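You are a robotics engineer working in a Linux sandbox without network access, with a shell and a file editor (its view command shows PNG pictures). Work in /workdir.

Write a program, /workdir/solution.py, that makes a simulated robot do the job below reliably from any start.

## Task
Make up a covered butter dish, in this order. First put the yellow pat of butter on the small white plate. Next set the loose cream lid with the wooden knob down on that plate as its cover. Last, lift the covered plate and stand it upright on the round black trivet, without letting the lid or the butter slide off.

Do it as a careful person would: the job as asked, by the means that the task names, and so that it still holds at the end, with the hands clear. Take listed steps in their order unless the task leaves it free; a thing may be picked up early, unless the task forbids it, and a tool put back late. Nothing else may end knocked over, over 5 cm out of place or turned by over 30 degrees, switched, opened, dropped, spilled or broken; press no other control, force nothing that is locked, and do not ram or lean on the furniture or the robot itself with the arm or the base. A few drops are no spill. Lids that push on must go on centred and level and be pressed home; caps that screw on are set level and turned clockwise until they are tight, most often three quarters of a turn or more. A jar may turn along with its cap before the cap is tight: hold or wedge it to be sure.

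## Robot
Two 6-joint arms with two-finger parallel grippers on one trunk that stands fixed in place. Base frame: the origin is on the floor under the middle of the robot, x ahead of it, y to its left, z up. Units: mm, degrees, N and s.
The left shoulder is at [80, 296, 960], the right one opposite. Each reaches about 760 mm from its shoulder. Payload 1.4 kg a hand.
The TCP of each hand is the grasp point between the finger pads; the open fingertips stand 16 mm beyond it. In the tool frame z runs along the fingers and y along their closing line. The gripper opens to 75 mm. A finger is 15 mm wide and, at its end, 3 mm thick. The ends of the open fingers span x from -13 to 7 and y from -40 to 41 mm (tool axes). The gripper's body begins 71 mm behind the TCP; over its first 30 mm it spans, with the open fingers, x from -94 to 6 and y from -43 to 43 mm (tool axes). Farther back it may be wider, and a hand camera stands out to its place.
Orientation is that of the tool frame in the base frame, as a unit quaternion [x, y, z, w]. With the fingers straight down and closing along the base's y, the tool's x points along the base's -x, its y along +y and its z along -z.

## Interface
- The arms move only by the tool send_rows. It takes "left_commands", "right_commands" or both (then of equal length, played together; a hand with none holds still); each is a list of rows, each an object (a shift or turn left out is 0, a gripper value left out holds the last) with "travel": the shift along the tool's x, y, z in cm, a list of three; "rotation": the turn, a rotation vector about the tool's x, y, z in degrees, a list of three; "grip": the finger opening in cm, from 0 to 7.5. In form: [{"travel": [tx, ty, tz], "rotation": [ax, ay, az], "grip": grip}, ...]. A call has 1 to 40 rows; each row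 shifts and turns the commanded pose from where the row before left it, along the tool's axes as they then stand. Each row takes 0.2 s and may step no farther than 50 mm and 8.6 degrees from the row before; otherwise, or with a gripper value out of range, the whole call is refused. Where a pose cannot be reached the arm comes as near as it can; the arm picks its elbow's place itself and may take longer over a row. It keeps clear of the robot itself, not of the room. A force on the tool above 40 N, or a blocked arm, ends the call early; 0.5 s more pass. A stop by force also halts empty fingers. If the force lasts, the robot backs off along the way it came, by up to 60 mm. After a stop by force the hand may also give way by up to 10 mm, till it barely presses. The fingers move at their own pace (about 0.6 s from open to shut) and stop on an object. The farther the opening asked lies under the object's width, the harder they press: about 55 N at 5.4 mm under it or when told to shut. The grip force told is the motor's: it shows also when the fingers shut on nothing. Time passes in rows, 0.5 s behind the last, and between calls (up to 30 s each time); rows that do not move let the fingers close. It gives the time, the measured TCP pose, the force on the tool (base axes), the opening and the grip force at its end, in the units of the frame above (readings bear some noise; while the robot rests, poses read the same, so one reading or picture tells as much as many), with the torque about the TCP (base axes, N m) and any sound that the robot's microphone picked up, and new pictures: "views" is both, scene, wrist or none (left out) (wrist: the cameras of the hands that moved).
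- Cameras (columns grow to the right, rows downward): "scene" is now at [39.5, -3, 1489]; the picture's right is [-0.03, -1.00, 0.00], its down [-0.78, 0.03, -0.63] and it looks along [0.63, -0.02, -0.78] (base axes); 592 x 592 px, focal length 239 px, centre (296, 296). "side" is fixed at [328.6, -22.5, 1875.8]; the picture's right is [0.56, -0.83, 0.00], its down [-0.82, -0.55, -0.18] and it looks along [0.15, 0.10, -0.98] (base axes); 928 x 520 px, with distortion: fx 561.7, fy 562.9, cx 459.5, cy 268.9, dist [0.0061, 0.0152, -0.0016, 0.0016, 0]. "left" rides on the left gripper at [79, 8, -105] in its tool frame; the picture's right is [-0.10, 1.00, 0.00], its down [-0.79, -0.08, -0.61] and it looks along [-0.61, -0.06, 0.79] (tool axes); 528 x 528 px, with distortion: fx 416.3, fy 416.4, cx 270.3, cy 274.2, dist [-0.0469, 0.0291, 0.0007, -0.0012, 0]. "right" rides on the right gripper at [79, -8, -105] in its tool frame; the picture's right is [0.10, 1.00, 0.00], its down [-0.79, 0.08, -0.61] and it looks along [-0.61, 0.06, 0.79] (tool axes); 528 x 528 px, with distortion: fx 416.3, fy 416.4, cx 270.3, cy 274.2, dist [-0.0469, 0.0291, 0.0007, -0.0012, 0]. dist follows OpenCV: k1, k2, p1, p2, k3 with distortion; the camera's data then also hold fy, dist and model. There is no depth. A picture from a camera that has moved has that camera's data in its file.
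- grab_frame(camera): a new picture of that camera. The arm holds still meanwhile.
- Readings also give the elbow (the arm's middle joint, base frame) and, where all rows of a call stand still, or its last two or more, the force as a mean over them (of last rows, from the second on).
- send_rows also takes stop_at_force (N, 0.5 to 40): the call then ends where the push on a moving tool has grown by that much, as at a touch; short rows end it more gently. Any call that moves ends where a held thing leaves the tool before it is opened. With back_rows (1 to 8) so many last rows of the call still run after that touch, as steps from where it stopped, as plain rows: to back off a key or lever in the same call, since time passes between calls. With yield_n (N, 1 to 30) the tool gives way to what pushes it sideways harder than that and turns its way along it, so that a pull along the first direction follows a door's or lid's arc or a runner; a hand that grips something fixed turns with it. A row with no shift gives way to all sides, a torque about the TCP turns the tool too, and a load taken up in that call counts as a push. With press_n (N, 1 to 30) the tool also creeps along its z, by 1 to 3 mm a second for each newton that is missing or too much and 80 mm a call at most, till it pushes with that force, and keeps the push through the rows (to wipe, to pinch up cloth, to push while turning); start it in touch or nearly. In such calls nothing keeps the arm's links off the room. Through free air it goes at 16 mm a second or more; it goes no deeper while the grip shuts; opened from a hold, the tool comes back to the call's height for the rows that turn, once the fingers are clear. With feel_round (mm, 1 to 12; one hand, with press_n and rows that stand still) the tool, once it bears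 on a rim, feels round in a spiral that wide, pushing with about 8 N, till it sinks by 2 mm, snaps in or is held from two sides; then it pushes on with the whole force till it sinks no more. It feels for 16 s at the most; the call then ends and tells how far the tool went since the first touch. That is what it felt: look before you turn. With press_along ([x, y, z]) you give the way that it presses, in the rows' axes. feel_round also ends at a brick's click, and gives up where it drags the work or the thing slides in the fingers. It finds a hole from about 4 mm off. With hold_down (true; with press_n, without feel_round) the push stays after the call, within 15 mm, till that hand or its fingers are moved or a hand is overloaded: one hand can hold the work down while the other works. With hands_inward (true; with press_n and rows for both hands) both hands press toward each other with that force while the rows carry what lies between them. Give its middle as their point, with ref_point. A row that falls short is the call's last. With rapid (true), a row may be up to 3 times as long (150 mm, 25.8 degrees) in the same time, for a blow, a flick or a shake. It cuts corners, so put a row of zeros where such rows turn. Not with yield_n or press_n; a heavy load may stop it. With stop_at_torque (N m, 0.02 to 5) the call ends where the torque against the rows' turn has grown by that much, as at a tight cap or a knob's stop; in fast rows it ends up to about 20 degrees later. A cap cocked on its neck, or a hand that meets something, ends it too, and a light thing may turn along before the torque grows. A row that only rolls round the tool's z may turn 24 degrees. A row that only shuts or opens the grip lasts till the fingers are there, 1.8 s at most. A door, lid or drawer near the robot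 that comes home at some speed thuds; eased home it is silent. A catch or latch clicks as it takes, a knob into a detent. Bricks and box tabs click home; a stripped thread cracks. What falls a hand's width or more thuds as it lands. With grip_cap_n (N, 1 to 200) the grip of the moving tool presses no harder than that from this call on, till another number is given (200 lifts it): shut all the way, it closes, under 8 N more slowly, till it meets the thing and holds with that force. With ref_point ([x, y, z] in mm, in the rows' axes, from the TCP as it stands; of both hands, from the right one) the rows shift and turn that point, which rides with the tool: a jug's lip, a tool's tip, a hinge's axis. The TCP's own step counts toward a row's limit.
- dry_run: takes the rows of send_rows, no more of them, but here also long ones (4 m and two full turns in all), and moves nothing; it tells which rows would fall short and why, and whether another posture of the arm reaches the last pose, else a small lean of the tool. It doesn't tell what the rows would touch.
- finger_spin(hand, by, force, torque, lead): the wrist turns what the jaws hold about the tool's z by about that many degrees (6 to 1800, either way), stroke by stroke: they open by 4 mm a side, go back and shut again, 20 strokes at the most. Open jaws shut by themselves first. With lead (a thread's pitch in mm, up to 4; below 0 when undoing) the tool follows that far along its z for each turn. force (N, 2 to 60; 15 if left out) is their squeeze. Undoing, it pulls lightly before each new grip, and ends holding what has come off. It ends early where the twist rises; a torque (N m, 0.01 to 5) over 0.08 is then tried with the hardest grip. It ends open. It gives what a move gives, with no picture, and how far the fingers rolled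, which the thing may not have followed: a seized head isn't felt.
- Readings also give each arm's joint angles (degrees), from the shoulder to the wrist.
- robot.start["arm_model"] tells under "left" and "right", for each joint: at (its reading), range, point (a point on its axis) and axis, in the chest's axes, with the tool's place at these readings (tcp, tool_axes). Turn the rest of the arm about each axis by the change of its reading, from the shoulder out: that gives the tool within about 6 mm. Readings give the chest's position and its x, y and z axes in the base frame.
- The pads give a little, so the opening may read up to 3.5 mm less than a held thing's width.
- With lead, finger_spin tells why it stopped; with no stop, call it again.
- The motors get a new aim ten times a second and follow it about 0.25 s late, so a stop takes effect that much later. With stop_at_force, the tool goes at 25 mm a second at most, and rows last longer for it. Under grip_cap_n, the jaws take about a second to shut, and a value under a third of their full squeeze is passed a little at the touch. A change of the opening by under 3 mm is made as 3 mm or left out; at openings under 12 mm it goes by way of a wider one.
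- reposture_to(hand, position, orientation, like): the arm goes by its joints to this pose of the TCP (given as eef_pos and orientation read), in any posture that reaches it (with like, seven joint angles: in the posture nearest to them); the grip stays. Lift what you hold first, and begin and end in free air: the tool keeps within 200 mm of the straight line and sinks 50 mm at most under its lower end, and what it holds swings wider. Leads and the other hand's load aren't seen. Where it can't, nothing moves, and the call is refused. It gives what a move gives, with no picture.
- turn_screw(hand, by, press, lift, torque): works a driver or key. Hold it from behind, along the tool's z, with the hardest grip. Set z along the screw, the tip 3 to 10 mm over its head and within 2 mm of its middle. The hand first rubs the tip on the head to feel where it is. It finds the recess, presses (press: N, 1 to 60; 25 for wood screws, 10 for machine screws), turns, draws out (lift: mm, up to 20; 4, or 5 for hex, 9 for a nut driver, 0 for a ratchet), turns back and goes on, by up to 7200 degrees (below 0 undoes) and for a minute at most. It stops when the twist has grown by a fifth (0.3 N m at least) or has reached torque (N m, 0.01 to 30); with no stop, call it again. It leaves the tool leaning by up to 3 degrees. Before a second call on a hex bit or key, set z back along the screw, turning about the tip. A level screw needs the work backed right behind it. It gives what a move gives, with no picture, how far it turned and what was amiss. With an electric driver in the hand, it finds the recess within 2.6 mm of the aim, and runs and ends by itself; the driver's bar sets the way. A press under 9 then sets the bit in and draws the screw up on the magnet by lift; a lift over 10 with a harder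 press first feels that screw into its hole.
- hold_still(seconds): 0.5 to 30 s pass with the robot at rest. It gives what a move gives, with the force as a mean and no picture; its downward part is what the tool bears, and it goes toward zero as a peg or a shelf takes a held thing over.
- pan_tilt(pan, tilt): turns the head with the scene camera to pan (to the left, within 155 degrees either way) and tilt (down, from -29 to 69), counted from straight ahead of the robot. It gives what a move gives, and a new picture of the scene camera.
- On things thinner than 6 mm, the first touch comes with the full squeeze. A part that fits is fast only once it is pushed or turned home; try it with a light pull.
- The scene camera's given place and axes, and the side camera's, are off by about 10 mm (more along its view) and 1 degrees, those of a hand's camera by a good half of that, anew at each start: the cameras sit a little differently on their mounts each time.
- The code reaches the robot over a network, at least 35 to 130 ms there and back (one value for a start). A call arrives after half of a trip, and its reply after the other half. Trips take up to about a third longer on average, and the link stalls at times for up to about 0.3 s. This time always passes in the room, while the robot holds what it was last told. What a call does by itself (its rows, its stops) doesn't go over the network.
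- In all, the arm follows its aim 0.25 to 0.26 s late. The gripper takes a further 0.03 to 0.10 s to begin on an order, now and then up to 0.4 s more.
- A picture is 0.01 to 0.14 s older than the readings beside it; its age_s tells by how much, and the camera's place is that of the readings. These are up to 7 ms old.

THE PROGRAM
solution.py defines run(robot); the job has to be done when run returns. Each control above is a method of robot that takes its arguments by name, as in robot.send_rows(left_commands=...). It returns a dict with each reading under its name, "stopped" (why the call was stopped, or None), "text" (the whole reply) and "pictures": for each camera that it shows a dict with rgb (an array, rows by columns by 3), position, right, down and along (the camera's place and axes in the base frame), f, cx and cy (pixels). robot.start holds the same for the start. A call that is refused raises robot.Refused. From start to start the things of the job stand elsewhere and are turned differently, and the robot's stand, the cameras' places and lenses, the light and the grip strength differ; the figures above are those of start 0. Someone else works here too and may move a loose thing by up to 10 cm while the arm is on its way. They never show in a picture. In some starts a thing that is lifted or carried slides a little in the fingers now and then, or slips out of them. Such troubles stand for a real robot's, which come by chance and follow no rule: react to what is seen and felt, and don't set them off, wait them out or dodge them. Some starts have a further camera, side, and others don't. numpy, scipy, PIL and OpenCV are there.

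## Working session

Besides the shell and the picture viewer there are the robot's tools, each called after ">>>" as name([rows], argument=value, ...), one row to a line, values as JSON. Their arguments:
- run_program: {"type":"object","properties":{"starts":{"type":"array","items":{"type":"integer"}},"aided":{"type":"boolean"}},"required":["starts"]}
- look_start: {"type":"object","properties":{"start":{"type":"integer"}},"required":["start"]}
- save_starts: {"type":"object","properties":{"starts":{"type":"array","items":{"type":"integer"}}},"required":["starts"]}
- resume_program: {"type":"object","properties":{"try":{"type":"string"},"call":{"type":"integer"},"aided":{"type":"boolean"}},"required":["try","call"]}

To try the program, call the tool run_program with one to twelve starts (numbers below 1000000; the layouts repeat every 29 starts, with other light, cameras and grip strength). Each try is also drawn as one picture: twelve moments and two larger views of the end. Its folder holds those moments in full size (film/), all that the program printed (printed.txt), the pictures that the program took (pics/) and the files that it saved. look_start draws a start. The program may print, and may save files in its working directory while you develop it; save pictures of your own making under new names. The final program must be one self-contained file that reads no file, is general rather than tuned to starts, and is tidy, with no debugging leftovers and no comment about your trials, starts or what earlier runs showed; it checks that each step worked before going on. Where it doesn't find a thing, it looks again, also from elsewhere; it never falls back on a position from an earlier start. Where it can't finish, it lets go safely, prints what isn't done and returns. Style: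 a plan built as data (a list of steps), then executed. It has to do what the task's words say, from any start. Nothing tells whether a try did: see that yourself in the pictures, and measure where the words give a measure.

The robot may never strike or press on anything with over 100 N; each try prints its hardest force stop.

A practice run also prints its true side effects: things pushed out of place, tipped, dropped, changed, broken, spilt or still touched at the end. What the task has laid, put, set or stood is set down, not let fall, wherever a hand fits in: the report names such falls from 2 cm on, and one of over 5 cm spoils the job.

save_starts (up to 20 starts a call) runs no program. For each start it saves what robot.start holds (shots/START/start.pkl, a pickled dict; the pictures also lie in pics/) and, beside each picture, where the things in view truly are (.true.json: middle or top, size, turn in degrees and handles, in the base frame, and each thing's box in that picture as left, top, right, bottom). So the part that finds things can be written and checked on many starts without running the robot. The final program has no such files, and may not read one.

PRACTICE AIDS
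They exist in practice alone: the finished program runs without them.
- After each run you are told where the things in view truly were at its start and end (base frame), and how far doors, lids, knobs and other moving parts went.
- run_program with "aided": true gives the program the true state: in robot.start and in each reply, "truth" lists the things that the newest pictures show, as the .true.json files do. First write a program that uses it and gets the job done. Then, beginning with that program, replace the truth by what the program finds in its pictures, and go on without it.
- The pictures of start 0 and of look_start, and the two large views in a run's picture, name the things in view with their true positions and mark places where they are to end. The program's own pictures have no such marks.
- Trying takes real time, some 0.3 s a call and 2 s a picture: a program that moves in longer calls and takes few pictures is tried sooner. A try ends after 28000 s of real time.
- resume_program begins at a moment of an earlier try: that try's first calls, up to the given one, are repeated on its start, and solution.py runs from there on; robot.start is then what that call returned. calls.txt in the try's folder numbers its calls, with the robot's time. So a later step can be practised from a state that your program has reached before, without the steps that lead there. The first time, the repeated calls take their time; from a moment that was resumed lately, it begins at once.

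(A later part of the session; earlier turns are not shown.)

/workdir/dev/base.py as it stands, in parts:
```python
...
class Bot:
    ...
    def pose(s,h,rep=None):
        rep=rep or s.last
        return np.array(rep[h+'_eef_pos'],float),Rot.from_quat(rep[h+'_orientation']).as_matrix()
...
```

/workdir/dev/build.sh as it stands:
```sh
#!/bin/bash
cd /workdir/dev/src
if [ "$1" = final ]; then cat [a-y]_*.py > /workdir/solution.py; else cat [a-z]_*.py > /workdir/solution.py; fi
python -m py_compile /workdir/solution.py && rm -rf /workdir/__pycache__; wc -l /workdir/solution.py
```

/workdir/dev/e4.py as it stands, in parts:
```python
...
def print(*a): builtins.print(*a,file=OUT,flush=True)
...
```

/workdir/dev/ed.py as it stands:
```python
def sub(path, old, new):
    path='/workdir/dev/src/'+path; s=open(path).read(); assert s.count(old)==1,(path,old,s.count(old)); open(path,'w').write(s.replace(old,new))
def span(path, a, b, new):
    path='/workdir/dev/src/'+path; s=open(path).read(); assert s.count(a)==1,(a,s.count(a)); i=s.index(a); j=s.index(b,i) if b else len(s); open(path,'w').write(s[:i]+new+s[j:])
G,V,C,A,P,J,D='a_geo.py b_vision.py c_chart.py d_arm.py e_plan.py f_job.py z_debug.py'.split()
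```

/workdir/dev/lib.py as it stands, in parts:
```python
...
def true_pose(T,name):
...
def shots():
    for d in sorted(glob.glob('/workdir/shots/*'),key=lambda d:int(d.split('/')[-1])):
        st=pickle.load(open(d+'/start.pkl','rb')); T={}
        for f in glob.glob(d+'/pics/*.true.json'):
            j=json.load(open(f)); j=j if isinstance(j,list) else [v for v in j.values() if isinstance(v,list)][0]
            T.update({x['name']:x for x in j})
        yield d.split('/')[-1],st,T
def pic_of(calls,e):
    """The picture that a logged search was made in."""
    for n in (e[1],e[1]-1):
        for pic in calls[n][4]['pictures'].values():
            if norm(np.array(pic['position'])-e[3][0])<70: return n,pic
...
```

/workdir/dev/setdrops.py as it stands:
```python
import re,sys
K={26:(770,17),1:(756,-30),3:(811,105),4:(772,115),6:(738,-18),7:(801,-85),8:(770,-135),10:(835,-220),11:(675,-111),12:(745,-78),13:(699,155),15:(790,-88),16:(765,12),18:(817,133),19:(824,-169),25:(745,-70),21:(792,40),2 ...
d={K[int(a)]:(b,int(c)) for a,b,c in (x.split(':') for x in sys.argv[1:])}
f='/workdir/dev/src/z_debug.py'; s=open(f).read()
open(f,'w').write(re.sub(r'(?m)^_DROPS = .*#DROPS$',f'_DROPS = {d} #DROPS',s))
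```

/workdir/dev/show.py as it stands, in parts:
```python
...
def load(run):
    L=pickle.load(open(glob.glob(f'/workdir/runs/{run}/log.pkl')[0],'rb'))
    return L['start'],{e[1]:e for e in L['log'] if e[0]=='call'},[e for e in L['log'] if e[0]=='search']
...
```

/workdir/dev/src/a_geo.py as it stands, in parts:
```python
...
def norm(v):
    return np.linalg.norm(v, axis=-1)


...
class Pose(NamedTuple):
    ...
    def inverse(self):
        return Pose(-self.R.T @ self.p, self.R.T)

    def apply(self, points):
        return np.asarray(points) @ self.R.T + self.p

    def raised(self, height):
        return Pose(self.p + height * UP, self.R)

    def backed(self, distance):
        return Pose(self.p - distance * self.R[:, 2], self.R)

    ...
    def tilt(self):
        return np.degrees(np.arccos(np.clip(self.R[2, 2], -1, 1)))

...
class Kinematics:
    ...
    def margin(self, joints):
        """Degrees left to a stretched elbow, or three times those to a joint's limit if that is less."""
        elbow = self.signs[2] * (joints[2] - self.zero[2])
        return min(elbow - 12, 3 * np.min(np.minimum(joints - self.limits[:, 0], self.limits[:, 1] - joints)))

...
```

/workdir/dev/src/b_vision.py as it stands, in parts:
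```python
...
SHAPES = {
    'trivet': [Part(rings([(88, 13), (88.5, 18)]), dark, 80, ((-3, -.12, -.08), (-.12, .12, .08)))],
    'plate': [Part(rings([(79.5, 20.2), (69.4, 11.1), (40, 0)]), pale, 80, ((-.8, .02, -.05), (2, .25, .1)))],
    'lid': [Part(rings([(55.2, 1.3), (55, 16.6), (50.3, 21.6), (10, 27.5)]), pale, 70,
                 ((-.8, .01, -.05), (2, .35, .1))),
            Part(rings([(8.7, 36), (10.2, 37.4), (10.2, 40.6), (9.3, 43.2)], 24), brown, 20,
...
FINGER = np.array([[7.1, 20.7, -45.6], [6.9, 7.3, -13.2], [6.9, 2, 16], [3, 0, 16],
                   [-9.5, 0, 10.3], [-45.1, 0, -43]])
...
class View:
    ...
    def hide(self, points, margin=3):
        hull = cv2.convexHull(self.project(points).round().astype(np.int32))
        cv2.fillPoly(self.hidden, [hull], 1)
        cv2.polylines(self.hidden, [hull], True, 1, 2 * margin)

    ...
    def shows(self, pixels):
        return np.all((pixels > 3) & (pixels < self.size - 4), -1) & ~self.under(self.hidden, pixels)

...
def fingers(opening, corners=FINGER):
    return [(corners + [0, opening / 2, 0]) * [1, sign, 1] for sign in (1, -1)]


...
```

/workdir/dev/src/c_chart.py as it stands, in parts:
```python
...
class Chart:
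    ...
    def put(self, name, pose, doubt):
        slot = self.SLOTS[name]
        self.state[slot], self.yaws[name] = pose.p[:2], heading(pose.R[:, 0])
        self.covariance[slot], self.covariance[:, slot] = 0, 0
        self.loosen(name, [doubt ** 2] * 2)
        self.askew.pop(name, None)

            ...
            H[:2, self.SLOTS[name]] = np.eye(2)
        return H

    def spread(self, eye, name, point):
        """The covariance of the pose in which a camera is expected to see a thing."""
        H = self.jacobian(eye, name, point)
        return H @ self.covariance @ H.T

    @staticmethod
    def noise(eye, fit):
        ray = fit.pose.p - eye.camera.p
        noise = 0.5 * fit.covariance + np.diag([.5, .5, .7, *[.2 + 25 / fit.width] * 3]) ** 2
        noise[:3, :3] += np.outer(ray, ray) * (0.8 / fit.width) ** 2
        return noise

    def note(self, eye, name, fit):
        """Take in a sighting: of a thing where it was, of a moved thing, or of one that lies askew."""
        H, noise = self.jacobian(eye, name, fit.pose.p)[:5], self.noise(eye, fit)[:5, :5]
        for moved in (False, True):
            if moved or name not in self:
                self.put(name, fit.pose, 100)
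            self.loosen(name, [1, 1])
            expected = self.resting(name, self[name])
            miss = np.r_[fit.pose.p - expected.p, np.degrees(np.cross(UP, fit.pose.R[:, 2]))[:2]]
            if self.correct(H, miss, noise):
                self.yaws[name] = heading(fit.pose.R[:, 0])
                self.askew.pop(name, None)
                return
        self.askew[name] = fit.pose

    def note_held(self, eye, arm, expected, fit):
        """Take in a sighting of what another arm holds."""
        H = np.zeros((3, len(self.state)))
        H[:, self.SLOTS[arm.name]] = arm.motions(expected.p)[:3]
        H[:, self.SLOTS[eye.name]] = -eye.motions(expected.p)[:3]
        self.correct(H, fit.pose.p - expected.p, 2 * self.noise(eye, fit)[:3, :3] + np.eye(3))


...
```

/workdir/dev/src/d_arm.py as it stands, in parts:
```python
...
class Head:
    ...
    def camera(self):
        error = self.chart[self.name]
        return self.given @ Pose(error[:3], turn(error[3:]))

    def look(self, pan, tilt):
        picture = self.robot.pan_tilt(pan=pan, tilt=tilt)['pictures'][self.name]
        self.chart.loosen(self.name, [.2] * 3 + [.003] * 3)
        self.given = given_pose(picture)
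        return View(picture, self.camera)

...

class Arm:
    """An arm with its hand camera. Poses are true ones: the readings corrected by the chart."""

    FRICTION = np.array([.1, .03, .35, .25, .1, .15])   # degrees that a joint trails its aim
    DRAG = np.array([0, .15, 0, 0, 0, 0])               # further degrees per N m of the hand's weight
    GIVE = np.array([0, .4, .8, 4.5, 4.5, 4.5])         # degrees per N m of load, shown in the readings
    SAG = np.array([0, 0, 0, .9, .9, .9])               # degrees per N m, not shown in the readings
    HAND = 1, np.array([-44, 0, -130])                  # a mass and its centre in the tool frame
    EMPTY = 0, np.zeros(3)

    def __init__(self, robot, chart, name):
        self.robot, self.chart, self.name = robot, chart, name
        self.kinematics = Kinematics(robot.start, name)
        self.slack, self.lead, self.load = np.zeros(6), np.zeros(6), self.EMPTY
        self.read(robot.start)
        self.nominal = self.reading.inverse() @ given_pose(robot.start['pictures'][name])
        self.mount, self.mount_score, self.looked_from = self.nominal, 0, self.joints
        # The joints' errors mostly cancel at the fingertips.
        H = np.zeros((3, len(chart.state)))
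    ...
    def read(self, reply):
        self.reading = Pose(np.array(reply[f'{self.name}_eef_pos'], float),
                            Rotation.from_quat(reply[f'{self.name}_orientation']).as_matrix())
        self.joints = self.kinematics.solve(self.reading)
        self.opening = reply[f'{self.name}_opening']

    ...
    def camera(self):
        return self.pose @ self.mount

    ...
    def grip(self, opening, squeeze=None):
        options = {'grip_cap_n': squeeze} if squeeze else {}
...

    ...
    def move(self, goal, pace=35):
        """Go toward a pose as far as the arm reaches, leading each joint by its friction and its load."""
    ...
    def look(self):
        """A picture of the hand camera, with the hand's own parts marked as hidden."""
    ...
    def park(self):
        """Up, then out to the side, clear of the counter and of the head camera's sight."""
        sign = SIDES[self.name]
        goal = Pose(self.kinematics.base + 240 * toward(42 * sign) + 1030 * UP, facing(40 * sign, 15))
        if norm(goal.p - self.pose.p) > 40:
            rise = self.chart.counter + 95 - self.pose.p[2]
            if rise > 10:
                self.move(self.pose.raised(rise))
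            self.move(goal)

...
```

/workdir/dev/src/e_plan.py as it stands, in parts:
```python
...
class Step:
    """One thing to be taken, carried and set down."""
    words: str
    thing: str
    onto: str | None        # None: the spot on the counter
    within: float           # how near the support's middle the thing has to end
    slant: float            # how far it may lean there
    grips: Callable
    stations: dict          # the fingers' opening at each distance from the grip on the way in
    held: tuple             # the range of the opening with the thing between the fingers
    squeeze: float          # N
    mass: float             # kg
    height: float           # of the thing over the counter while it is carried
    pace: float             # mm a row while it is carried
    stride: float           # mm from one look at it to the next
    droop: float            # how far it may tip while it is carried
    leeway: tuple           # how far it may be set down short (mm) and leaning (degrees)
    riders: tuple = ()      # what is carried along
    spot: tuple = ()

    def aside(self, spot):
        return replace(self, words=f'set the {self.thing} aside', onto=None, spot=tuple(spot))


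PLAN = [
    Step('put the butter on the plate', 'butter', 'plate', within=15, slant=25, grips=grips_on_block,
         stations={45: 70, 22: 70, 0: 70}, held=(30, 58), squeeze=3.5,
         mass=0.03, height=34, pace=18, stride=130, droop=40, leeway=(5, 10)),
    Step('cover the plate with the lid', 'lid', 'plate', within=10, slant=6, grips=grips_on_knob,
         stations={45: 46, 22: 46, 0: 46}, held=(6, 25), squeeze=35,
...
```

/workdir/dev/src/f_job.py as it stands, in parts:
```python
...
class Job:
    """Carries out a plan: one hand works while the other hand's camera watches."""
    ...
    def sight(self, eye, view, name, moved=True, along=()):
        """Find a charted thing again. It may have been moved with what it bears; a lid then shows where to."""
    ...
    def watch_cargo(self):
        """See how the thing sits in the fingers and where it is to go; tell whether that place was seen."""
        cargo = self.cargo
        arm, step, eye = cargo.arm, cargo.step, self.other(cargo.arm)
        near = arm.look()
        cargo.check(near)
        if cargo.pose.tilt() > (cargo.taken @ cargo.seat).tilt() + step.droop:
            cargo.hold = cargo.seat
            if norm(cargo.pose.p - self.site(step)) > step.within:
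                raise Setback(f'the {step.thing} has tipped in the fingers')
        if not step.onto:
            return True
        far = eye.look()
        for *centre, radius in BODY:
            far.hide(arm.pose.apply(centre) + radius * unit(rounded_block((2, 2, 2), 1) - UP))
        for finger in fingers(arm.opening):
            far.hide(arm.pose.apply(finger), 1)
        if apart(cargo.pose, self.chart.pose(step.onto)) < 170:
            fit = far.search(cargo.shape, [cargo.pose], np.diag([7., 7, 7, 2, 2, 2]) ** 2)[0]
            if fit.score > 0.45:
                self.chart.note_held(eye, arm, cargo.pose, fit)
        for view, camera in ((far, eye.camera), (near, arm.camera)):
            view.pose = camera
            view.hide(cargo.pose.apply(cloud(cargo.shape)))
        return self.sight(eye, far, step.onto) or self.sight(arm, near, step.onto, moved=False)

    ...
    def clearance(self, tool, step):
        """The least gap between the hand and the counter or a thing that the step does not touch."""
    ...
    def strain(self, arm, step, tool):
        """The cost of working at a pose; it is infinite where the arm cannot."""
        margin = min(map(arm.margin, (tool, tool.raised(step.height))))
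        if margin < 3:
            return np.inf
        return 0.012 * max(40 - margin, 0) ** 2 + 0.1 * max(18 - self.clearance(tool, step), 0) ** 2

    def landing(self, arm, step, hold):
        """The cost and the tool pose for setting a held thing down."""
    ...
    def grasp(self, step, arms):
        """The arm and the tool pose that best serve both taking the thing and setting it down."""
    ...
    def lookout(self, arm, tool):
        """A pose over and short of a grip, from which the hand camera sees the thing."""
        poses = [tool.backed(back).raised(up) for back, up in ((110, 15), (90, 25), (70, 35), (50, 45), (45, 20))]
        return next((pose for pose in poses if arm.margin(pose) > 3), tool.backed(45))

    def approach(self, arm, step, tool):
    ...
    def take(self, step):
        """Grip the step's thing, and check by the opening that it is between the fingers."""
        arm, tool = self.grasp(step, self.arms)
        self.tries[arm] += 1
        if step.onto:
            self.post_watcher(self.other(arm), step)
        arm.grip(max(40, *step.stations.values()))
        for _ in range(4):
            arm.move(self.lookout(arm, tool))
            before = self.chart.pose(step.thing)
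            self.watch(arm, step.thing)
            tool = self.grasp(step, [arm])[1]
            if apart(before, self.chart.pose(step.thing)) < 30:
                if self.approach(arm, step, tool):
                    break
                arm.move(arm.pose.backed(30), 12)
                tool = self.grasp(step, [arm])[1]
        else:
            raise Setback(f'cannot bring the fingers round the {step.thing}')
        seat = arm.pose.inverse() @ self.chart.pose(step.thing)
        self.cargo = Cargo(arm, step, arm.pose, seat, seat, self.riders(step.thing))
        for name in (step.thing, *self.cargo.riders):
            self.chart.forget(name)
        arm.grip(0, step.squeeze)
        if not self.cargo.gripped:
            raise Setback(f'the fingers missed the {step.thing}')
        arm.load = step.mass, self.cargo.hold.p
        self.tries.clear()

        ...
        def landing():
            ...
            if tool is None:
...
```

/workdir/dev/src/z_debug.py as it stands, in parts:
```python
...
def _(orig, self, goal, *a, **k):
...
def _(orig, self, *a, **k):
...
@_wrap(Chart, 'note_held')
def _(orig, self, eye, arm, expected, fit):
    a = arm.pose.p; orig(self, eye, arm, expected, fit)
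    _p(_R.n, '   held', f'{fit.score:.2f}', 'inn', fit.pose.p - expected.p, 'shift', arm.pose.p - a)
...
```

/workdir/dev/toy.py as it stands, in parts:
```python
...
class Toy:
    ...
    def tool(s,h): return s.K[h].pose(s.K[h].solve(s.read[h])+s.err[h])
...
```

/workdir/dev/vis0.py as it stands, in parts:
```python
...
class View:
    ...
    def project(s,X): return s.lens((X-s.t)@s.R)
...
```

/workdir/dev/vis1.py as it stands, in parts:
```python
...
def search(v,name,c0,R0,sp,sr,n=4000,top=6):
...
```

```bash
cd /workdir/dev; python bg.py 016 017 019 020 021 | cut -c1-150; cat > fi.py <<'E'
import re,sys,glob,numpy as np
def vec(s): return np.array([float(x) for x in s.split()])
for pre in sys.argv[1:]:
  for d in sorted(glob.glob(f'/workdir/runs/{pre}*')):
    try: L=open(d+'/out.txt').read().splitlines()
    except: continue
    out=[];thing=None;st=0
    for l in L:
        m=re.search(r"== take \['(\w+)",l)
        if m: thing={'put':'butter','cover':'lid','stand':'plate'}.get(m[1]); st=1; continue
        if st==1:
            m=re.search(r'grasp (\w)',l)
            if m: arm=m[1]; st=2
        elif st==2 and re.search(r' move '+arm,l): st=3
        elif st==3 and thing:
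            m=re.search(r'note '+thing+r' (\S+) .*inn \[([^\]]*)\]',l)
            if m: out.append(f'{thing}/{arm} {vec(m[2]).round().astype(int)}'); st=0
    print(d.split('/')[-1],' | '.join(out[:3]))
E
python fi.py 016 017 021
```

```text
016_start30 lean 25 0.59/+6 0.58/+2 0.59/-1 0.57/+0 | open 42.8 0.76 pad height 17 along +2
016_start32 lean 35 0.78/+2 0.73/-0 0.67/+0 0.60/+1 | open 36.9 0.73 pad height 13 along +1
016_start33 lean 45 0.66/-11 0.77/+1 0.64/+1 0.62/+2 | open 43.5 0.77 pad height 9 along -3
016_start34 lean 48 0.78/+2 0.76/-0 0.72/+0 0.68/-0 | open 36.8 0.77 pad height 17 along -3
016_start35 lean 25 0.79/-6 0.76/+2 0.74/+1 0.73/+0 | open 37.7 0.79 pad height 12 along +1
016_start36 lean 35 0.68/-1 0.68/+0 0.66/+0 0.64/+0 | open 44.1 0.69 pad height 13 along +3
016_start39 lean 45 0.72/-7 0.74/+1 0.72/+0 0.70/+1 | open 36.3 0.77 pad height 13 along -0
016_start43 lean 48 0.69/+3 0.68/+1 0.67/+1 0.65/+1 | open 36.3 0.66 pad height 18 along +4
016_start46 lean 40 0.78/-0 0.69/-1 0.68/-0 0.65/+1 | open 37.7 0.66 pad height 13 along -1
016_start48 lean 25 0.68/-2 0.60/-1 0.58/-0 0.54/-0 | open 42.6 0.69 pad height 14 along +0
017_start29 lean 25 0.69/-13 0.82/+3 0.81/+2 0.79/+1 | open 36.9 0.80 pad height 12 along +0
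017_start31 lean 45 0.72/+14 0.70/-0 0.66/-0 0.64/+0 | open 37.0 0.70 pad height 14 along -2
017_start37 lean 20 0.71/-1 0.69/+0 0.68/+0 0.68/+0 | open 42.9 0.75 pad height 13 along +0
017_start38 lean 35 0.72/-9 0.76/+1 0.72/+1 0.66/+0 | open 36.9 0.70 pad height 12 along +0
017_start40 lean 20 0.81/+0 0.78/-1 0.75/+1 0.71/-0 | open 36.9 0.77 pad height 13 along +1
017_start41 lean 30 0.69/-4 0.60/+2 0.57/+1 0.69/+0 | open 42.7 0.59 pad height 15 along -0
017_start42 lean 35 0.75/-6 0.74/+2 0.74/+2 0.72/+1 | open 37.8 0.82 pad height 13 along -3
017_start44 lean 45 0.72/-6 0.74/+0 0.74/+1 0.60/+0 | open 36.9 0.65 pad height 15 along -1
017_start45 lean 45 0.80/-25 0.65/+6 0.72/+2 0.69/+1 | open 43.0 0.64 pad height 12 along -6
017_start47 lean 45 0.74/-4 0.72/+2 0.69/+1 0.61/+1 | open 42.5 0.58 pad height 14 along -2
019_start26 lean 45 0.70/-2 0.65/+1 0.68/+0 0.66/+1 | open 38.0 0.73 pad height 12 along -1
020_start1 lean 25 0.63/+7 0.56/-1 0.54/-3 0.58/-2 | open 42.8 0.78 pad height 13 along -1
020_start11 lean 20 0.80/-4 0.75/-1 0.74/+0 0.72/-0 | open 37.2 0.78 pad height 12 along +1
020_start12 lean 30 0.75/-3 0.76/+1 0.74/+1 0.70/+0 | open 42.8 0.81 pad height 13 along -3
020_start13 lean 35 0.77/-7 0.76/+2 0.76/+1 0.73/+2 | open 38.2 0.82 pad height 12 along +0
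020_start26 lean 45 0.72/-2 0.66/+2 0.67/-1 0.64/+1 | open 37.8 0.77 pad height 11 along -1
020_start3 lean 35 0.74/-0 0.73/-0 0.72/-0 0.59/+0 | open 37.0 0.78 pad height 14 along -0
020_start6 lean 25 0.80/-6 0.75/+1 0.75/+1 0.74/+1 | open 37.1 0.81 pad height 11 along -1
020_start8 lean 20 0.67/-5 0.66/+0 0.63/-0 0.60/-0 | open 42.7 0.74 pad height 13 along +1
021_start1 lean 25 0.63/+7 0.54/-1 0.61/-4 0.62/-1 | open 41.9 0.73 pad height 13 along +1
021_start11 lean 20 0.80/-5 0.76/-1 0.74/-0 0.72/+0 | open 37.0 0.75 pad height 14 along +2
021_start12 lean 30 0.77/+16 0.64/-5 0.58/-2 0.52/-3 | open 36.3 None LOST
021_start13 lean 35 0.78/-7 0.76/+2 0.74/+1 0.72/+1 | open 37.8 0.81 pad height 13 along -2
021_start3 lean 35 0.71/-0 0.73/-0 0.72/+0 0.72/+0 | open 37.0 0.78 pad height 14 along -3
021_start6 lean 25 0.78/-6 0.76/+0 0.75/+1 0.73/+1 | open 36.8 0.82 pad height 13 along -0
021_start7 lean 35 0.64/+2 0.62/-0 0.64/-1 0.62/-1 | open 45.6 0.66 pad height 16 along +2
021_start8 lean 20 0.66/-5 0.65/-0 0.60/-0 0.60/-0 | open 42.9 0.77 pad height 13 along +0
016_start30 butter/r [6 9 6] | lid/l [0 4 2] | plate/r [-1  0  0]
016_start32 butter/r [3 4 2] | lid/l [ -3  -7 -16] | plate/l [0 0 0]
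016_start33 butter/r [ -1  -4 -11] | lid/l [0 2 4] | plate/l [1 0 0]
016_start34 butter/l [  3 -12   2] | butter/l [ 1 -1  0] | lid/l [-2  1 -3]
016_start35 butter/r [ 4  2 -6] | lid/l [ 4 -3  5] | plate/r [-1  1  1]
016_start36 butter/r [-7  2 -1] | lid/l [ 0 -2  3] | plate/r [0 2 2]
016_start39 butter/r [-8  0 -7] | lid/r [ 2 -3  1] | plate/r [1 0 0]
016_start43 butter/l [-1  7  3] | lid/l [ 0  4 -2] | plate/l [0 0 1]
016_start46 butter/r [ 6 14  0] | lid/l [-2 -8 -2] | plate/r [-1  0  1]
016_start48 butter/r [-5  0 -2] | lid/r [-2 -2  1] | plate/r [1 0 0]
017_start29 butter/r [ -7  -6 -13] | lid/l [ 5 -2 10] | plate/l [ 0 -1  0]
017_start31 butter/r [ 2  7 14] | lid/l [ 4 -9  3] | plate/l [0 0 1]
017_start37 butter/r [ 0  5 -1] | lid/r [-1 -3 -1] | plate/r [ 2 -1  0]
017_start38 butter/r [-5 -6 -9] | lid/l [ 2 -2  3] | lid/r [1 0 1]
017_start40 butter/r [ 2 -5  0] | lid/l [ 0  4 -4] | plate/l [0 0 0]
017_start41 butter/r [ 2 -7 -4] | lid/l [-1  2  4] | lid/l [ 1 -2 -1]
017_start42 butter/r [ 8  5 -6] | lid/l [11 -6 -2] | plate/l [-1  0  1]
017_start44 butter/r [-7  4 -6] | lid/l [-3  5 -2] | plate/r [1 0 0]
017_start45 butter/r [ -4   6 -25] | lid/l [ -9   3 -18] | plate/l [-1 -1  0]
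017_start47 butter/l [-1  7 -4] | lid/l [1 0 1] | plate/l [1 0 0]
021_start1 butter/r [ 2 -2  7] | butter/r [ 1  0 -1] | butter/l [0 0 0]
021_start11 butter/r [ 3 -4 -5] | lid/l [ 0 -2 -2] | lid/l [0 0 0]
021_start12 butter/r [-15   5  16] | butter/r [ 0 -7  2] | butter/r [6 2 8]
021_start13 butter/r [ 6 -2 -7] | lid/l [ 12 -10  -3] | plate/l [0 0 1]
021_start3 butter/r [1 0 0] | lid/l [  0  -8 -16] | lid/l [ 0 -1 -1]
021_start6 butter/r [-2  0 -6] | butter/l [  7 -10  -7] | lid/l [ 0  1 -2]
021_start7 butter/r [-12  -2   2] | lid/l [ 1 -3  4] | plate/r [0 0 0]
021_start8 butter/r [ 3 13 -5] | lid/r [ 5 -6 -2] | lid/r [0 2 1]
```

```bash
cd /workdir/dev; cat lib.py; cat > lv.py <<'E'
from lib import *
import lib
class R:
    Refused=Exception
    def __init__(s,st): s.start=st
for n,st,T in shots():
    job=Job(R(st))
    for k in SHAPES: job.chart.put(k,true_pose(T,k),1)
    row=[]
    for step in PLAN[:2]:
        try: arm,tool=job.grasp(step,job.arms)
        except Setback: row.append('none'); continue
        lo=job.lookout(arm,tool); v=View(st['pictures'][arm.name],lo@arm.mount)
        op=max(step.stations.values())
        for f in fingers(op, np.r_[FINGER, [[-70, 0, -75], [7, 30, -65]]]): v.hide(lo.apply(f))
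        v.hidden[int(v.project(lo.apply([7, 0, -60]))[1]):] = 1
        s=f'{step.thing}/{arm.name[0]} r{norm((tool.p-arm.kinematics.base)[:2]):.0f} cam z{v.pose.p[2]-910:.0f} tcp z{lo.p[2]-910:.0f} '
        for k in ('trivet','plate','lid'):
            P=true_pose(T,k); pts=P.apply(SHAPES[k][0].cloud)
            ok=v.shows(v.project(pts))&((pts-v.pose.p)@v.pose.R[:,2]>10)
            s+=f'{k[0]}{ok.mean():.2f} '
        row.append(s)
    print(n,' | '.join(row))
E
python lv.py; python - <<'E'
import json,glob
for n in (0,7):
    f=glob.glob(f'/workdir/shots/{n}/pics/*scene*.true.json')[0]
    for t in json.load(open(f)) if isinstance(json.load(open(f)),list) else json.load(open(f))['things']: print(n,{k:v for k,v in t.items() if k!='box'})
E
```

```text
import glob,pickle,time,json,os,sys
SRC=''.join(open(f).read() for f in sorted(glob.glob('/workdir/dev/src/[a-y]_*.py')))
exec(SRC)
np.set_printoptions(precision=2,suppress=True,linewidth=170)
def readpose(r,h): return Pose(np.array(r[h+'_eef_pos'],float),Rotation.from_quat(r[h+'_orientation']).as_matrix())
def true_pose(T,name):
    try:
        if name=='butter':
            b=T['butter pat']; k=np.array(b['corners']); e=[k[1]-k[0]+k[2]-k[3],k[2]-k[1]+k[3]-k[0]]
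            return upright(np.array(b['centre'])-[0,0,11],heading(max(e,key=lambda x:norm(x[:2]))))
        if name=='trivet':
            t=T['trivet']; return upright(np.array(t['top'])-[0,0,18] if 'top' in t else np.array(t['centre'])-[0,0,9])
        t=T['side plate' if name=='plate' else name]
        return upright(np.array(t['centre'])-[0,0,10 if name=='plate' else 22])
    except KeyError: return None
def shape_of(e):
    parts=SHAPES[e[2]]+SHAPES['lid']
    return [p._replace(cloud=c) for p,c in zip(parts,e[8])] if len(e)>8 else SHAPES[e[2]]
def draw(v,rgb,items,s=1):
    im=cv2.resize(rgb[...,::-1].copy(),None,fx=s,fy=s,interpolation=cv2.INTER_CUBIC)
    for name,pose,col in items:
        for part,pts,_ in v.outlines(name,pose):
            for p in v.project(pose.apply(pts)):
                if np.abs(p).max()<3000: cv2.circle(im,tuple(((p+.5)*s-.5).round().astype(int)),1,col,-1)
    return im
def shots():
    for d in sorted(glob.glob('/workdir/shots/*'),key=lambda d:int(d.split('/')[-1])):
        st=pickle.load(open(d+'/start.pkl','rb')); T={}
        for f in glob.glob(d+'/pics/*.true.json'):
            j=json.load(open(f)); j=j if isinstance(j,list) else [v for v in j.values() if isinstance(v,list)][0]
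            T.update({x['name']:x for x in j})
        yield d.split('/')[-1],st,T
def pic_of(calls,e):
    """The picture that a logged search was made in."""
    for n in (e[1],e[1]-1):
        for pic in calls[n][4]['pictures'].values():
            if norm(np.array(pic['position'])-e[3][0])<70: return n,pic
def view_of(calls,e):
    n,pic=pic_of(calls,e); v=View(pic,Pose(*e[3])); v.hidden=np.unpackbits(e[5])[:v.hidden.size].reshape(v.hidden.shape)
    return n,v
0 butter/r r497 cam z196 tcp z135 t0.36 p0.00 l0.00  | lid/l r398 cam z207 tcp z156 t0.62 p0.20 l0.92 
1 butter/r r467 cam z196 tcp z135 t0.32 p0.11 l0.00  | lid/l r443 cam z191 tcp z150 t0.77 p0.45 l0.91 
2 butter/r r493 cam z119 tcp z109 t0.62 p0.00 l0.00  | lid/l r476 cam z223 tcp z161 t0.61 p0.13 l0.92 
3 butter/r r410 cam z164 tcp z124 t0.61 p0.40 l0.00  | lid/l r431 cam z237 tcp z165 t0.46 p0.19 l0.93 
4 butter/r r482 cam z130 tcp z112 t0.90 p0.50 l0.00  | lid/l r420 cam z223 tcp z161 t0.62 p0.52 l0.92 
5 butter/l r618 cam z120 tcp z109 t0.47 p0.00 l0.00  | lid/l r465 cam z222 tcp z161 t0.59 p0.02 l0.93 
6 butter/r r424 cam z196 tcp z135 t0.68 p0.69 l0.30  | lid/l r399 cam z222 tcp z161 t0.61 p0.10 l0.92 
7 butter/r r522 cam z164 tcp z124 t0.44 p0.00 l0.00  | lid/l r452 cam z191 tcp z150 t0.64 p0.20 l0.91 
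8 butter/r r477 cam z196 tcp z135 t0.31 p0.10 l0.00  | lid/r r595 cam z136 tcp z129 t0.36 p0.00 l0.93 
9 butter/r r339 cam z163 tcp z124 t1.00 p0.91 l0.00  | lid/l r480 cam z136 tcp z129 t1.00 p0.41 l0.93 
10 butter/r r581 cam z130 tcp z112 t0.50 p0.00 l0.00  | lid/r r572 cam z155 tcp z137 t0.00 p0.00 l0.92 
11 butter/r r399 cam z210 tcp z139 t0.43 p0.07 l0.00  | lid/l r418 cam z174 tcp z144 t0.77 p0.47 l0.91 
12 butter/r r524 cam z180 tcp z130 t0.85 p0.00 l0.00  | lid/l r473 cam z223 tcp z161 t0.58 p0.00 l0.92 
13 butter/r r457 cam z164 tcp z124 t1.00 p0.87 l0.26  | lid/l r430 cam z236 tcp z165 t0.52 p0.00 l0.93 
14 butter/l r625 cam z120 tcp z109 t0.00 p0.00 l0.00  | lid/l r516 cam z191 tcp z150 t0.78 p0.37 l0.91 
15 butter/r r465 cam z129 tcp z112 t0.91 p0.59 l0.00  | lid/l r527 cam z137 tcp z129 t0.56 p0.13 l0.93 
16 butter/r r590 cam z130 tcp z112 t0.99 p0.05 l0.46  | lid/l r517 cam z191 tcp z150 t0.68 p0.00 l0.90 
17 butter/r r551 cam z147 tcp z118 t0.88 p0.31 l0.00  | lid/l r533 cam z117 tcp z121 t1.00 p0.44 l0.93 
18 butter/l r586 cam z130 tcp z112 t0.00 p0.00 l0.00  | lid/l r454 cam z207 tcp z156 t0.72 p0.43 l0.92 
19 butter/r r374 cam z210 tcp z139 t0.00 p0.00 l0.00  | lid/r r550 cam z173 tcp z144 t0.00 p0.00 l0.91 
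0 {'name': 'butter pat', 'centre': [548.0, -188.0, 921.0], 'corners': [[570.0, -205.0, 916.0], [568.0, -169.0, 926.0], [526.0, -170.0, 914.0], [528.0, -207.0, 927.0]], 'top_z': 932.0}
0 {'name': 'butter plate', 'top': [430.0, -11.0, 916.0], 'size': [92.0, 92.0], 'yaw': -93.0}
0 {'name': 'lid', 'centre': [454.0, 220.0, 932.0], 'size': [112.0, 112.0, 44.0], 'yaw': -90.0, 'tilt': 0, 'foot_top_z': [910.0, 954.0], 'handles': [[454.0, 220.0, 949.0]]}
0 {'name': 'side plate', 'centre': [430.0, -11.0, 920.0], 'size': [160.0, 158.0, 20.0], 'yaw': -93.0, 'tilt': 0, 'foot_top_z': [910.0, 930.0]}
0 {'name': 'trivet', 'top': [765.0, 25.0, 928.0], 'size': [122.0, 122.0], 'yaw': 69.0}
0 {'name': 'oven mode dial', 'centre': [324.0, -462.0, 817.0], 'handles': [[321.0, -462.0, 817.0]], 'moves': 'turns', 'axis': [1.0, 0.0, 0.0], 'pivot': [335.0, -462.0, 817.0], 'now': 0.0, 'shut_open': [0.0, 270.0]}
0 {'name': 'cherry pie', 'centre': [499.0, 470.0, 939.0], 'size': [266.0, 266.0, 44.0], 'yaw': -90.0, 'tilt': 0, 'foot_top_z': [917.0, 961.0]}
0 {'name': 'baking unit top drawer', 'centre': [581.0, 140.0, 744.0], 'handles': [[341.0, 140.0, 771.0]], 'moves': 'slides', 'axis': [-1.0, 0.0, 0.0], 'now': 0.0, 'shut_open': [0.0, 420.0]}
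0 {'name': 'front left hob knob', 'centre': [488.0, -528.0, 924.0], 'handles': [[488.0, -528.0, 929.0]], 'moves': 'turns', 'axis': [0.0, 0.0, 1.0], 'pivot': [488.0, -528.0, 912.0], 'now': 0.0, 'shut_open': [0.0, 180.0]}
0 {'name': 'back left hob knob', 'centre': [488.0, -618.0, 924.0], 'handles': [[488.0, -618.0, 929.0]], 'moves': 'turns', 'axis': [0.0, 0.0, 1.0], 'pivot': [488.0, -618.0, 912.0], 'now': 0.0, 'shut_open': [0.0, 180.0]}
7 {'name': 'butter pat', 'centre': [580.0, -219.0, 921.0], 'corners': [[607.0, -211.0, 914.0], [575.0, -192.0, 927.0], [553.0, -228.0, 916.0], [585.0, -246.0, 926.0]], 'top_z': 932.0}
7 {'name': 'butter plate', 'top': [426.0, -70.0, 916.0], 'size': [92.0, 92.0], 'yaw': -19.0}
7 {'name': 'lid', 'centre': [490.0, 144.0, 932.0], 'size': [112.0, 112.0, 44.0], 'yaw': -90.0, 'tilt': 0, 'foot_top_z': [910.0, 954.0], 'handles': [[490.0, 144.0, 949.0]]}
7 {'name': 'side plate', 'centre': [426.0, -70.0, 920.0], 'size': [160.0, 158.0, 20.0], 'yaw': -19.0, 'tilt': 0, 'foot_top_z': [910.0, 930.0]}
7 {'name': 'trivet', 'top': [801.0, -85.0, 928.0], 'size': [122.0, 122.0], 'yaw': 161.0}
7 {'name': 'oven mode dial', 'centre': [324.0, -462.0, 817.0], 'handles': [[321.0, -462.0, 817.0]], 'moves': 'turns', 'axis': [1.0, 0.0, 0.0], 'pivot': [335.0, -462.0, 817.0], 'now': 0.0, 'shut_open': [0.0, 270.0]}
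7 {'name': 'cherry pie', 'centre': [535.0, 394.0, 939.0], 'size': [266.0, 266.0, 44.0], 'yaw': -90.0, 'tilt': 0, 'foot_top_z': [917.0, 961.0]}
7 {'name': 'baking unit top drawer', 'centre': [581.0, 140.0, 744.0], 'handles': [[341.0, 140.0, 771.0]], 'moves': 'slides', 'axis': [-1.0, 0.0, 0.0], 'now': 0.0, 'shut_open': [0.0, 420.0]}
7 {'name': 'front left hob knob', 'centre': [488.0, -528.0, 924.0], 'handles': [[488.0, -528.0, 929.0]], 'moves': 'turns', 'axis': [0.0, 0.0, 1.0], 'pivot': [488.0, -528.0, 912.0], 'now': 0.0, 'shut_open': [0.0, 180.0]}
7 {'name': 'back left hob knob', 'centre': [488.0, -618.0, 924.0], 'handles': [[488.0, -618.0, 929.0]], 'moves': 'turns', 'axis': [0.0, 0.0, 1.0], 'pivot': [488.0, -618.0, 912.0], 'now': 0.0, 'shut_open': [0.0, 180.0]}
```

```bash
cd /workdir/runs; cat 01[3-9]*/out.txt 02*/out.txt 2>/dev/null | grep -o 'clear -\?[0-9]*' | awk '{print $2}' | sort -n | uniq -c | head -20 | tr '\n' ';'; echo; grep -h '!!' 021_start7/out.txt | cut -c1-260 | head -8; echo; grep -l 'clear -\|clear [0-9] ' 0*/out.txt; cd ../dev; cat sl.py | head -30; python sl.py 01 02 | cut -c1-200 | head -50
```

```text
      1 -24;      4 -2;      3 -1;      2 -0;      2 2;      1 4;      2 5;      2 6;      2 8;      4 10;      5 11;      3 12;      6 13;     12 14;     64 15;      5 16;      4 17;      5 18;      7 19;      2 20;
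217    !! [('stopped', 'stopped in row 19 (left hand): the force on the tool passed its limit at 40 N (the readings are from after the stop); the commanded pose is now the measured one')]
230    !! [('stopped', 'stopped in row 20 (left hand): the force on the tool passed its limit at 76 N (the readings are from after the stop); the commanded pose is now the measured one')]
292    !! [('stopped', 'stopped in row 16 (left hand): the force on the tool passed its limit at 40 N (the readings are from after the stop); the commanded pose is now the measured one')]
297    !! [('stopped', 'stopped in row 20 (left hand): the force on the tool passed its limit at 60 N (the readings are from after the stop); the commanded pose is now the measured one')]

009_start5/out.txt
011_start17/out.txt
014_start8/out.txt
020_start3/out.txt
021_start7/out.txt
import re,glob,sys,pickle,numpy as np
for f in sorted(sum([glob.glob(f'/workdir/runs/{a}_*/out.txt') for a in sys.argv[1:]],[])):
    t=open(f).read(); calls={e[1]:e for e in pickle.load(open(f.replace('out.txt','log.pkl'),'rb'))['log'] if e[0]=='call'}
    for m in re.finditer(r'(\d+)  grip \(0, 200\) ([\d.]+) ([\d.]+)(.*?)(\d+) == release',t,re.S):
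        hs=[[float(x) for x in h.split()] for h in re.findall(r'hold \[([^]]*)\]',m.group(4))]
        n=int(m.group(5)); h='left' if 'left_commands' in calls[n+1][3] else 'right'
        print(f.split('/')[3].ljust(12),m.group(2),m.group(3),' '.join(f'{x[2]:.0f}' for x in hs).ljust(34),'w',calls[n][4].get(h+'_opening'),'drop',(np.array(calls[n+1][4][h+'_eef_pos'])-calls[n][4][h+'_eef_pos']).round())
```

```bash
cd /workdir/runs; for r in 011_start17 014_start8 020_start3 021_start7; do echo $r; grep -h 'clear -\|clear [0-9] ' $r/out.txt | head -4| cut -c1-120; done; echo; grep -h Setback 01[2-9]*/printed.txt 02*/printed.txt | sed 's/[0-9]\+/N/g; s/left\|right/X/g' | cut -c1-130 | sort | uniq -c | sort -rn; echo; python - <<'E'
import re,glob
for d in sorted(glob.glob('/workdir/runs/0[012]*/out.txt')):
    thing=None; last=None
    for l in open(d):
        m=re.search(r"== take \['([^']+)",l)
        if m: thing=m[1]; last=None
        if ' hold ' in l: last=re.search(r'at \[([^\]]*)\]',l)
        if 'left the tool' in l and '!!' in l: print(d.split('/')[3],thing,'|',l.split('stopped in')[1][:10], last and last[1])
E
```

```text
011_start17
138   grasp right [ 729.  -178.1  947.4] lean 58 skew -0 m35 clear 7 cpu 0.0
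138   grasp right [ 729.  -178.1  947.4] lean 58 skew -0 m35 clear 7 cpu 0.0
014_start8
161   grasp right [ 682.  -150.4  945.8] lean 58 skew -0 m53 clear 5 cpu 0.0
161   grasp right [ 682.  -150.4  945.8] lean 58 skew -0 m53 clear 5 cpu 0.0
164   grasp right [ 683.9 -149.   945.9] lean 58 skew -0 m53 clear 4 cpu 0.0
020_start3
72   grasp left [463.8 149.  954.2] lean 20 skew 20 m50 clear 8 cpu 0.0
72   grasp left [463.8 149.  954.2] lean 20 skew 20 m50 clear 8 cpu 0.0
021_start7
136   grasp right [699.5 -90.9 920.2] lean 73 skew -5 m57 clear -1 cpu 0.0
178   grasp left [662.3   9.3 919.6] lean 72 skew -28 m33 clear -0 cpu 0.0
178   grasp left [662.3   9.3 919.6] lean 72 skew -28 m33 clear -0 cpu 0.0
215   grasp left [663.8   9.4 919.3] lean 71 skew -27 m32 clear 2 cpu 0.0

     34 Setback: the butter is not where it was
     20 Setback: the X arm was stopped: stopped in row N (X hand): the held thing X the tool; the commanded pose is now the measured one
     16 Setback: HARNESS let go
     10 Setback: no arm can reach far enough to set the lid aside
      9 Setback: the lid is not where it was
      7 Setback: cannot see the butter
      6 Setback: the trivet is not where it was
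      5 Setback: the plate is not where it was
      5 Setback: the X arm was stopped: stopped in row N (X hand): the force on the tool passed its limit at N N (the readings are from af
      4 Setback: the plate has tipped in the fingers
      4 Setback: cannot bring the fingers round the plate
      3 Setback: cannot see the lid and the butter
      2 Setback: the fingers missed the plate
      1 Setback: the plate is not in the fingers
      1 Setback: the fingers missed the butter

009_start2 cover the plate with the lid |  row 8 (le None
009_start2 cover the plate with the lid |  row 8 (le None
012_start1 cover the plate with the lid |  row 6 (le None
012_start1 cover the plate with the lid |  row 6 (le None
012_start3 cover the plate with the lid |  row 9 (le None
013_start9 cover the plate with the lid |  row 9 (le None
015_start2 cover the plate with the lid |  row 8 (le None
016_start33 cover the plate with the lid |  row 10 (l 500.6 188.2 946.5
016_start34 put the butter on the plate |  row 8 (le 617.5  26.6 944.3
017_start38 cover the plate with the lid |  row 11 (l 535.1 171.5 947.4
017_start41 cover the plate with the lid |  row 7 (le None
020_start1 cover the plate with the lid |  row 7 (le None
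020_start1 set the lid aside |  row 7 (le 479.4  61.  958.3
020_start12 stand the covered plate on the trivet |  row 6 (ri 483.6  10.8 941.3
020_start3 cover the plate with the lid |  row 6 (le None
021_start11 cover the plate with the lid |  row 8 (le None
021_start12 put the butter on the plate |  row 6 (ri None
021_start12 put the butter on the plate |  row 6 (ri None
021_start12 put the butter on the plate |  row 18 (r  576.  -177.   943.4
021_start3 cover the plate with the lid |  row 6 (le None
```

```bash
cd /workdir/dev; cp -r src src_021; cat > p7.py <<'E'
from ed import *
# range noise
sub(C,'''    @staticmethod
    def noise(eye, fit):
        ray = fit.pose.p - eye.camera.p
        noise = 0.5 * fit.covariance + np.diag([.5, .5, .7, *[.2 + 25 / fit.width] * 3]) ** 2
        noise[:3, :3] += np.outer(ray, ray) * (0.8 / fit.width) ** 2
''','''    @staticmethod
    def noise(eye, name, fit):
        """The covariance of a sighting. The soft, nearly square butter tells its distance poorly."""
        ray = fit.pose.p - eye.camera.p
        noise = 0.5 * fit.covariance + np.diag([.5, .5, .7, *[.2 + 25 / fit.width] * 3]) ** 2
        noise[:3, :3] += np.outer(ray, ray) * ((3 if name == 'butter' else 0.8) / fit.width) ** 2
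''')
sub(C,"self.noise(eye, fit)[:5, :5]","self.noise(eye, name, fit)[:5, :5]")
sub(C,"def note_held(self, eye, arm, expected, fit):","def note_held(self, eye, arm, name, expected, fit):")
sub(C,"2 * self.noise(eye, fit)[:3, :3]","2 * self.noise(eye, name, fit)[:3, :3]")
sub(J,"self.chart.note_held(eye, arm, cargo.pose, fit)","self.chart.note_held(eye, arm, step.thing, cargo.pose, fit)")
sub(D,"""def _(orig, self, eye, arm, expected, fit):
    a = arm.pose.p; orig(self, eye, arm, expected, fit)""","""def _(orig, self, eye, arm, name, expected, fit):
    a = arm.pose.p; orig(self, eye, arm, name, expected, fit)""")
# look at the plate first
sub(J,'''        arm.grip(max(40, *step.stations.values()))
''','''        arm.grip(max(40, *step.stations.values()))
        if step.onto and step.scout:
            arm.move(self.lookout(arm, self.landing(arm, step, tool.inverse() @ self.chart.pose(step.thing))[1]))
            self.sight(arm, arm.look(), step.onto, moved=False)
''')
sub(P,'''    riders: tuple = ()      # what is carried along
''','''    riders: tuple = ()      # what is carried along
    scout: bool = False     # the thing is too small to show the hand's height: look at the support first
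''')
sub(P,"droop=40, leeway=(5, 10)),","droop=40, leeway=(5, 10), scout=True),")
# lookout height
sub(A,'''class Arm:
''','''class Arm:
''')
sub(A,'''    EMPTY = 0, np.zeros(3)
''','''    EMPTY = 0, np.zeros(3)
    CRUISE = 95                                         # the least height over the counter for a long way
''')
sub(A,"rise = self.chart.counter + 95 - self.pose.p[2]","rise = self.chart.counter + self.CRUISE - self.pose.p[2]")
sub(J,'''        return next((pose for pose in poses if arm.margin(pose) > 3), tool.backed(45))
''','''        poses = [pose.raised(max(self.chart.counter + arm.CRUISE - pose.p[2], 0)) for pose in poses]
        return next((pose for pose in poses if arm.margin(pose) > 3), poses[-1])
''')
sub(J,'''        if margin < 3:
            return np.inf
        return 0.012 * max(40 - margin, 0) ** 2 + 0.1 * max(18 - self.clearance(tool, step), 0) ** 2
''','''        clearance = self.clearance(tool, step)
        if margin < 3 or clearance < 0:
            return np.inf
        return 0.012 * max(40 - margin, 0) ** 2 + 0.1 * max(18 - clearance, 0) ** 2
''')
E
python p7.py; python setdrops.py 7:plate:92 1:butter:88; ./build.sh; python lv.py | cut -c1-60 | head -20; cat > lo.py <<'E'
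from lib import *
class R:
    Refused=Exception
    def __init__(s,st): s.start=st
for n,st,T in shots():
    job=Job(R(st))
    for k in SHAPES: job.chart.put(k,true_pose(T,k),1)
    row=[]
    for step in PLAN:
        try: arm,tool=job.grasp(step,job.arms)
        except Setback: row.append('none'); continue
        land=job.landing(arm,step,tool.inverse()@job.chart.pose(step.thing))[1]
        s=f'{step.thing}/{arm.name[0]} lean {180-tool.tilt():.0f}'
        for t in (tool,land):
            lo=job.lookout(arm,t); s+=f' [c{job.clearance(t,step):.0f} d{norm(lo.p-t.p):.0f} z{lo.p[2]-910:.0f} m{arm.margin(lo):.0f}]'
        row.append(s); job.chart.put(step.thing,job.chart.pose(step.onto),1)
    print(n,' | '.join(row))
E
python lo.py
```

```text
1426 /workdir/solution.py
0 butter/r r497 cam z196 tcp z135 t0.36 p0.00 l0.00  | lid/l
1 butter/r r467 cam z196 tcp z135 t0.32 p0.11 l0.00  | lid/l
2 butter/r r493 cam z119 tcp z109 t0.62 p0.00 l0.00  | lid/l
3 butter/r r410 cam z164 tcp z124 t0.61 p0.40 l0.00  | lid/l
4 butter/r r482 cam z130 tcp z112 t0.90 p0.50 l0.00  | lid/l
5 butter/l r618 cam z120 tcp z109 t0.47 p0.00 l0.00  | lid/l
6 butter/r r424 cam z196 tcp z135 t0.68 p0.69 l0.30  | lid/l
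7 butter/r r522 cam z164 tcp z124 t0.44 p0.00 l0.00  | lid/l
8 butter/r r477 cam z196 tcp z135 t0.31 p0.10 l0.00  | lid/r
9 butter/r r339 cam z163 tcp z124 t1.00 p0.91 l0.00  | lid/l
10 butter/r r581 cam z130 tcp z112 t0.50 p0.00 l0.00  | lid/
11 butter/r r399 cam z210 tcp z139 t0.43 p0.07 l0.00  | lid/
12 butter/r r524 cam z180 tcp z130 t0.85 p0.00 l0.00  | lid/
13 butter/r r457 cam z164 tcp z124 t1.00 p0.87 l0.26  | lid/
14 butter/l r625 cam z120 tcp z109 t0.00 p0.00 l0.00  | lid/
15 butter/r r465 cam z129 tcp z112 t0.91 p0.59 l0.00  | lid/
16 butter/r r590 cam z130 tcp z112 t0.99 p0.05 l0.46  | lid/
17 butter/r r551 cam z147 tcp z118 t0.88 p0.31 l0.00  | lid/
18 butter/l r586 cam z130 tcp z112 t0.00 p0.00 l0.00  | lid/
19 butter/r r374 cam z210 tcp z139 t0.00 p0.00 l0.00  | lid/
0 butter/r lean 25 [c70 d124 z135 m24] [c56 d124 z141 m37] | lid/l lean 30 [c84 d123 z156 m62] [c78 d123 z169 m34] | plate/l lean 58 [c27 d119 z95 m77] [c45 d119 z113 m63]
1 butter/r lean 25 [c50 d124 z135 m29] [c56 d124 z141 m29] | lid/l lean 35 [c72 d123 z150 m62] [c66 d123 z164 m38] | plate/r lean 58 [c27 d119 z95 m79] [c45 d119 z113 m66]
2 butter/r lean 48 [c15 d121 z109 m61] [c21 d121 z115 m54] | lid/l lean 25 [c86 d124 z161 m24] [c85 d124 z174 m33] | plate/l lean 61 [c23 d121 z95 m58] [c41 d118 z108 m62]
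3 butter/r lean 35 [c46 d123 z124 m76] [c44 d123 z130 m42] | lid/l lean 20 [c92 d124 z165 m14] [c92 d104 z161 m8] | plate/l lean 58 [c27 d119 z95 m67] [c45 d119 z113 m57]
4 butter/r lean 45 [c22 d121 z112 m67] [c28 d121 z118 m54] | lid/l lean 25 [c90 d124 z161 m45] [c85 d124 z174 m21] | plate/l lean 58 [c27 d119 z95 m74] [c45 d119 z113 m70]
5 butter/l lean 48 [c15 d121 z109 m49] [c21 d121 z115 m100] | lid/l lean 25 [c76 d124 z161 m29] [c85 d124 z174 m42] | plate/l lean 58 [c27 d119 z95 m63] [c45 d119 z113 m67]
6 butter/r lean 25 [c70 d124 z135 m51] [c56 d124 z141 m22] | lid/l lean 25 [c96 d124 z161 m51] [c85 d124 z174 m23] | plate/r lean 58 [c27 d119 z95 m84] [c45 d119 z113 m70]
7 butter/r lean 35 [c26 d123 z124 m35] [c44 d123 z130 m71] | lid/l lean 35 [c72 d123 z150 m60] [c66 d123 z164 m36] | plate/r lean 58 [c27 d119 z95 m65] [c45 d119 z113 m58]
8 butter/r lean 25 [c56 d124 z135 m32] [c56 d124 z141 m42] | lid/r lean 50 [c34 d120 z129 m56] [c48 d120 z143 m86] | plate/r lean 58 [c27 d119 z95 m70] [c45 d119 z113 m72]
9 butter/r lean 35 [c46 d123 z124 m87] [c44 d123 z130 m45] | lid/l lean 50 [c34 d120 z129 m84] [c48 d120 z143 m55] | plate/r lean 58 [c27 d119 z95 m95] [c45 d119 z113 m79]
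10 butter/r lean 45 [c22 d121 z112 m41] [c28 d121 z118 m91] | lid/r lean 45 [c27 d121 z137 m50] [c51 d121 z151 m83] | plate/r lean 61 [c23 d121 z95 m55] [c41 d118 z108 m62]
11 butter/r lean 20 [c69 d124 z139 m27] [c67 d124 z145 m16] | lid/l lean 40 [c60 d122 z144 m77] [c53 d122 z158 m44] | plate/l lean 58 [c27 d119 z95 m101] [c45 d119 z113 m68]
12 butter/r lean 30 [c58 d123 z130 m29] [c44 d123 z136 m46] | lid/l lean 25 [c96 d124 z161 m25] [c85 d124 z174 m24] | plate/r lean 58 [c27 d119 z95 m78] [c45 d119 z113 m74]
13 butter/r lean 35 [c46 d123 z124 m54] [c44 d123 z130 m36] | lid/l lean 20 [c107 d124 z165 m15] [c92 d114 z169 m7] | plate/l lean 58 [c27 d119 z95 m66] [c45 d119 z113 m91]
14 butter/l lean 48 [c15 d121 z109 m40] [c21 d121 z115 m78] | lid/l lean 35 [c72 d123 z150 m41] [c66 d123 z164 m38] | plate/l lean 58 [c27 d119 z95 m89] [c45 d119 z113 m69]
15 butter/r lean 45 [c22 d121 z112 m78] [c28 d121 z118 m48] | lid/l lean 50 [c34 d120 z129 m74] [c48 d120 z143 m58] | plate/r lean 58 [c27 d119 z95 m97] [c45 d119 z113 m62]
16 butter/r lean 45 [c22 d121 z112 m48] [c28 d121 z118 m67] | lid/l lean 35 [c72 d123 z150 m40] [c66 d123 z164 m57] | plate/l lean 58 [c27 d119 z95 m69] [c45 d119 z113 m62]
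17 butter/r lean 40 [c34 d122 z118 m43] [c40 d122 z124 m57] | lid/l lean 55 [c21 d119 z121 m82] [c35 d119 z135 m62] | plate/r lean 58 [c27 d119 z95 m96] [c45 d119 z113 m57]
18 butter/l lean 45 [c22 d121 z112 m49] [c28 d121 z118 m78] | lid/l lean 30 [c84 d123 z156 m47] [c78 d123 z169 m32] | plate/l lean 58 [c27 d119 z95 m79] [c45 d119 z113 m57]
19 butter/r lean 20 [c81 d124 z139 m43] [c67 d124 z145 m10] | lid/r lean 40 [c60 d122 z144 m44] [c53 d122 z158 m62] | plate/r lean 58 [c27 d119 z95 m75] [c45 d119 z113 m57]
```

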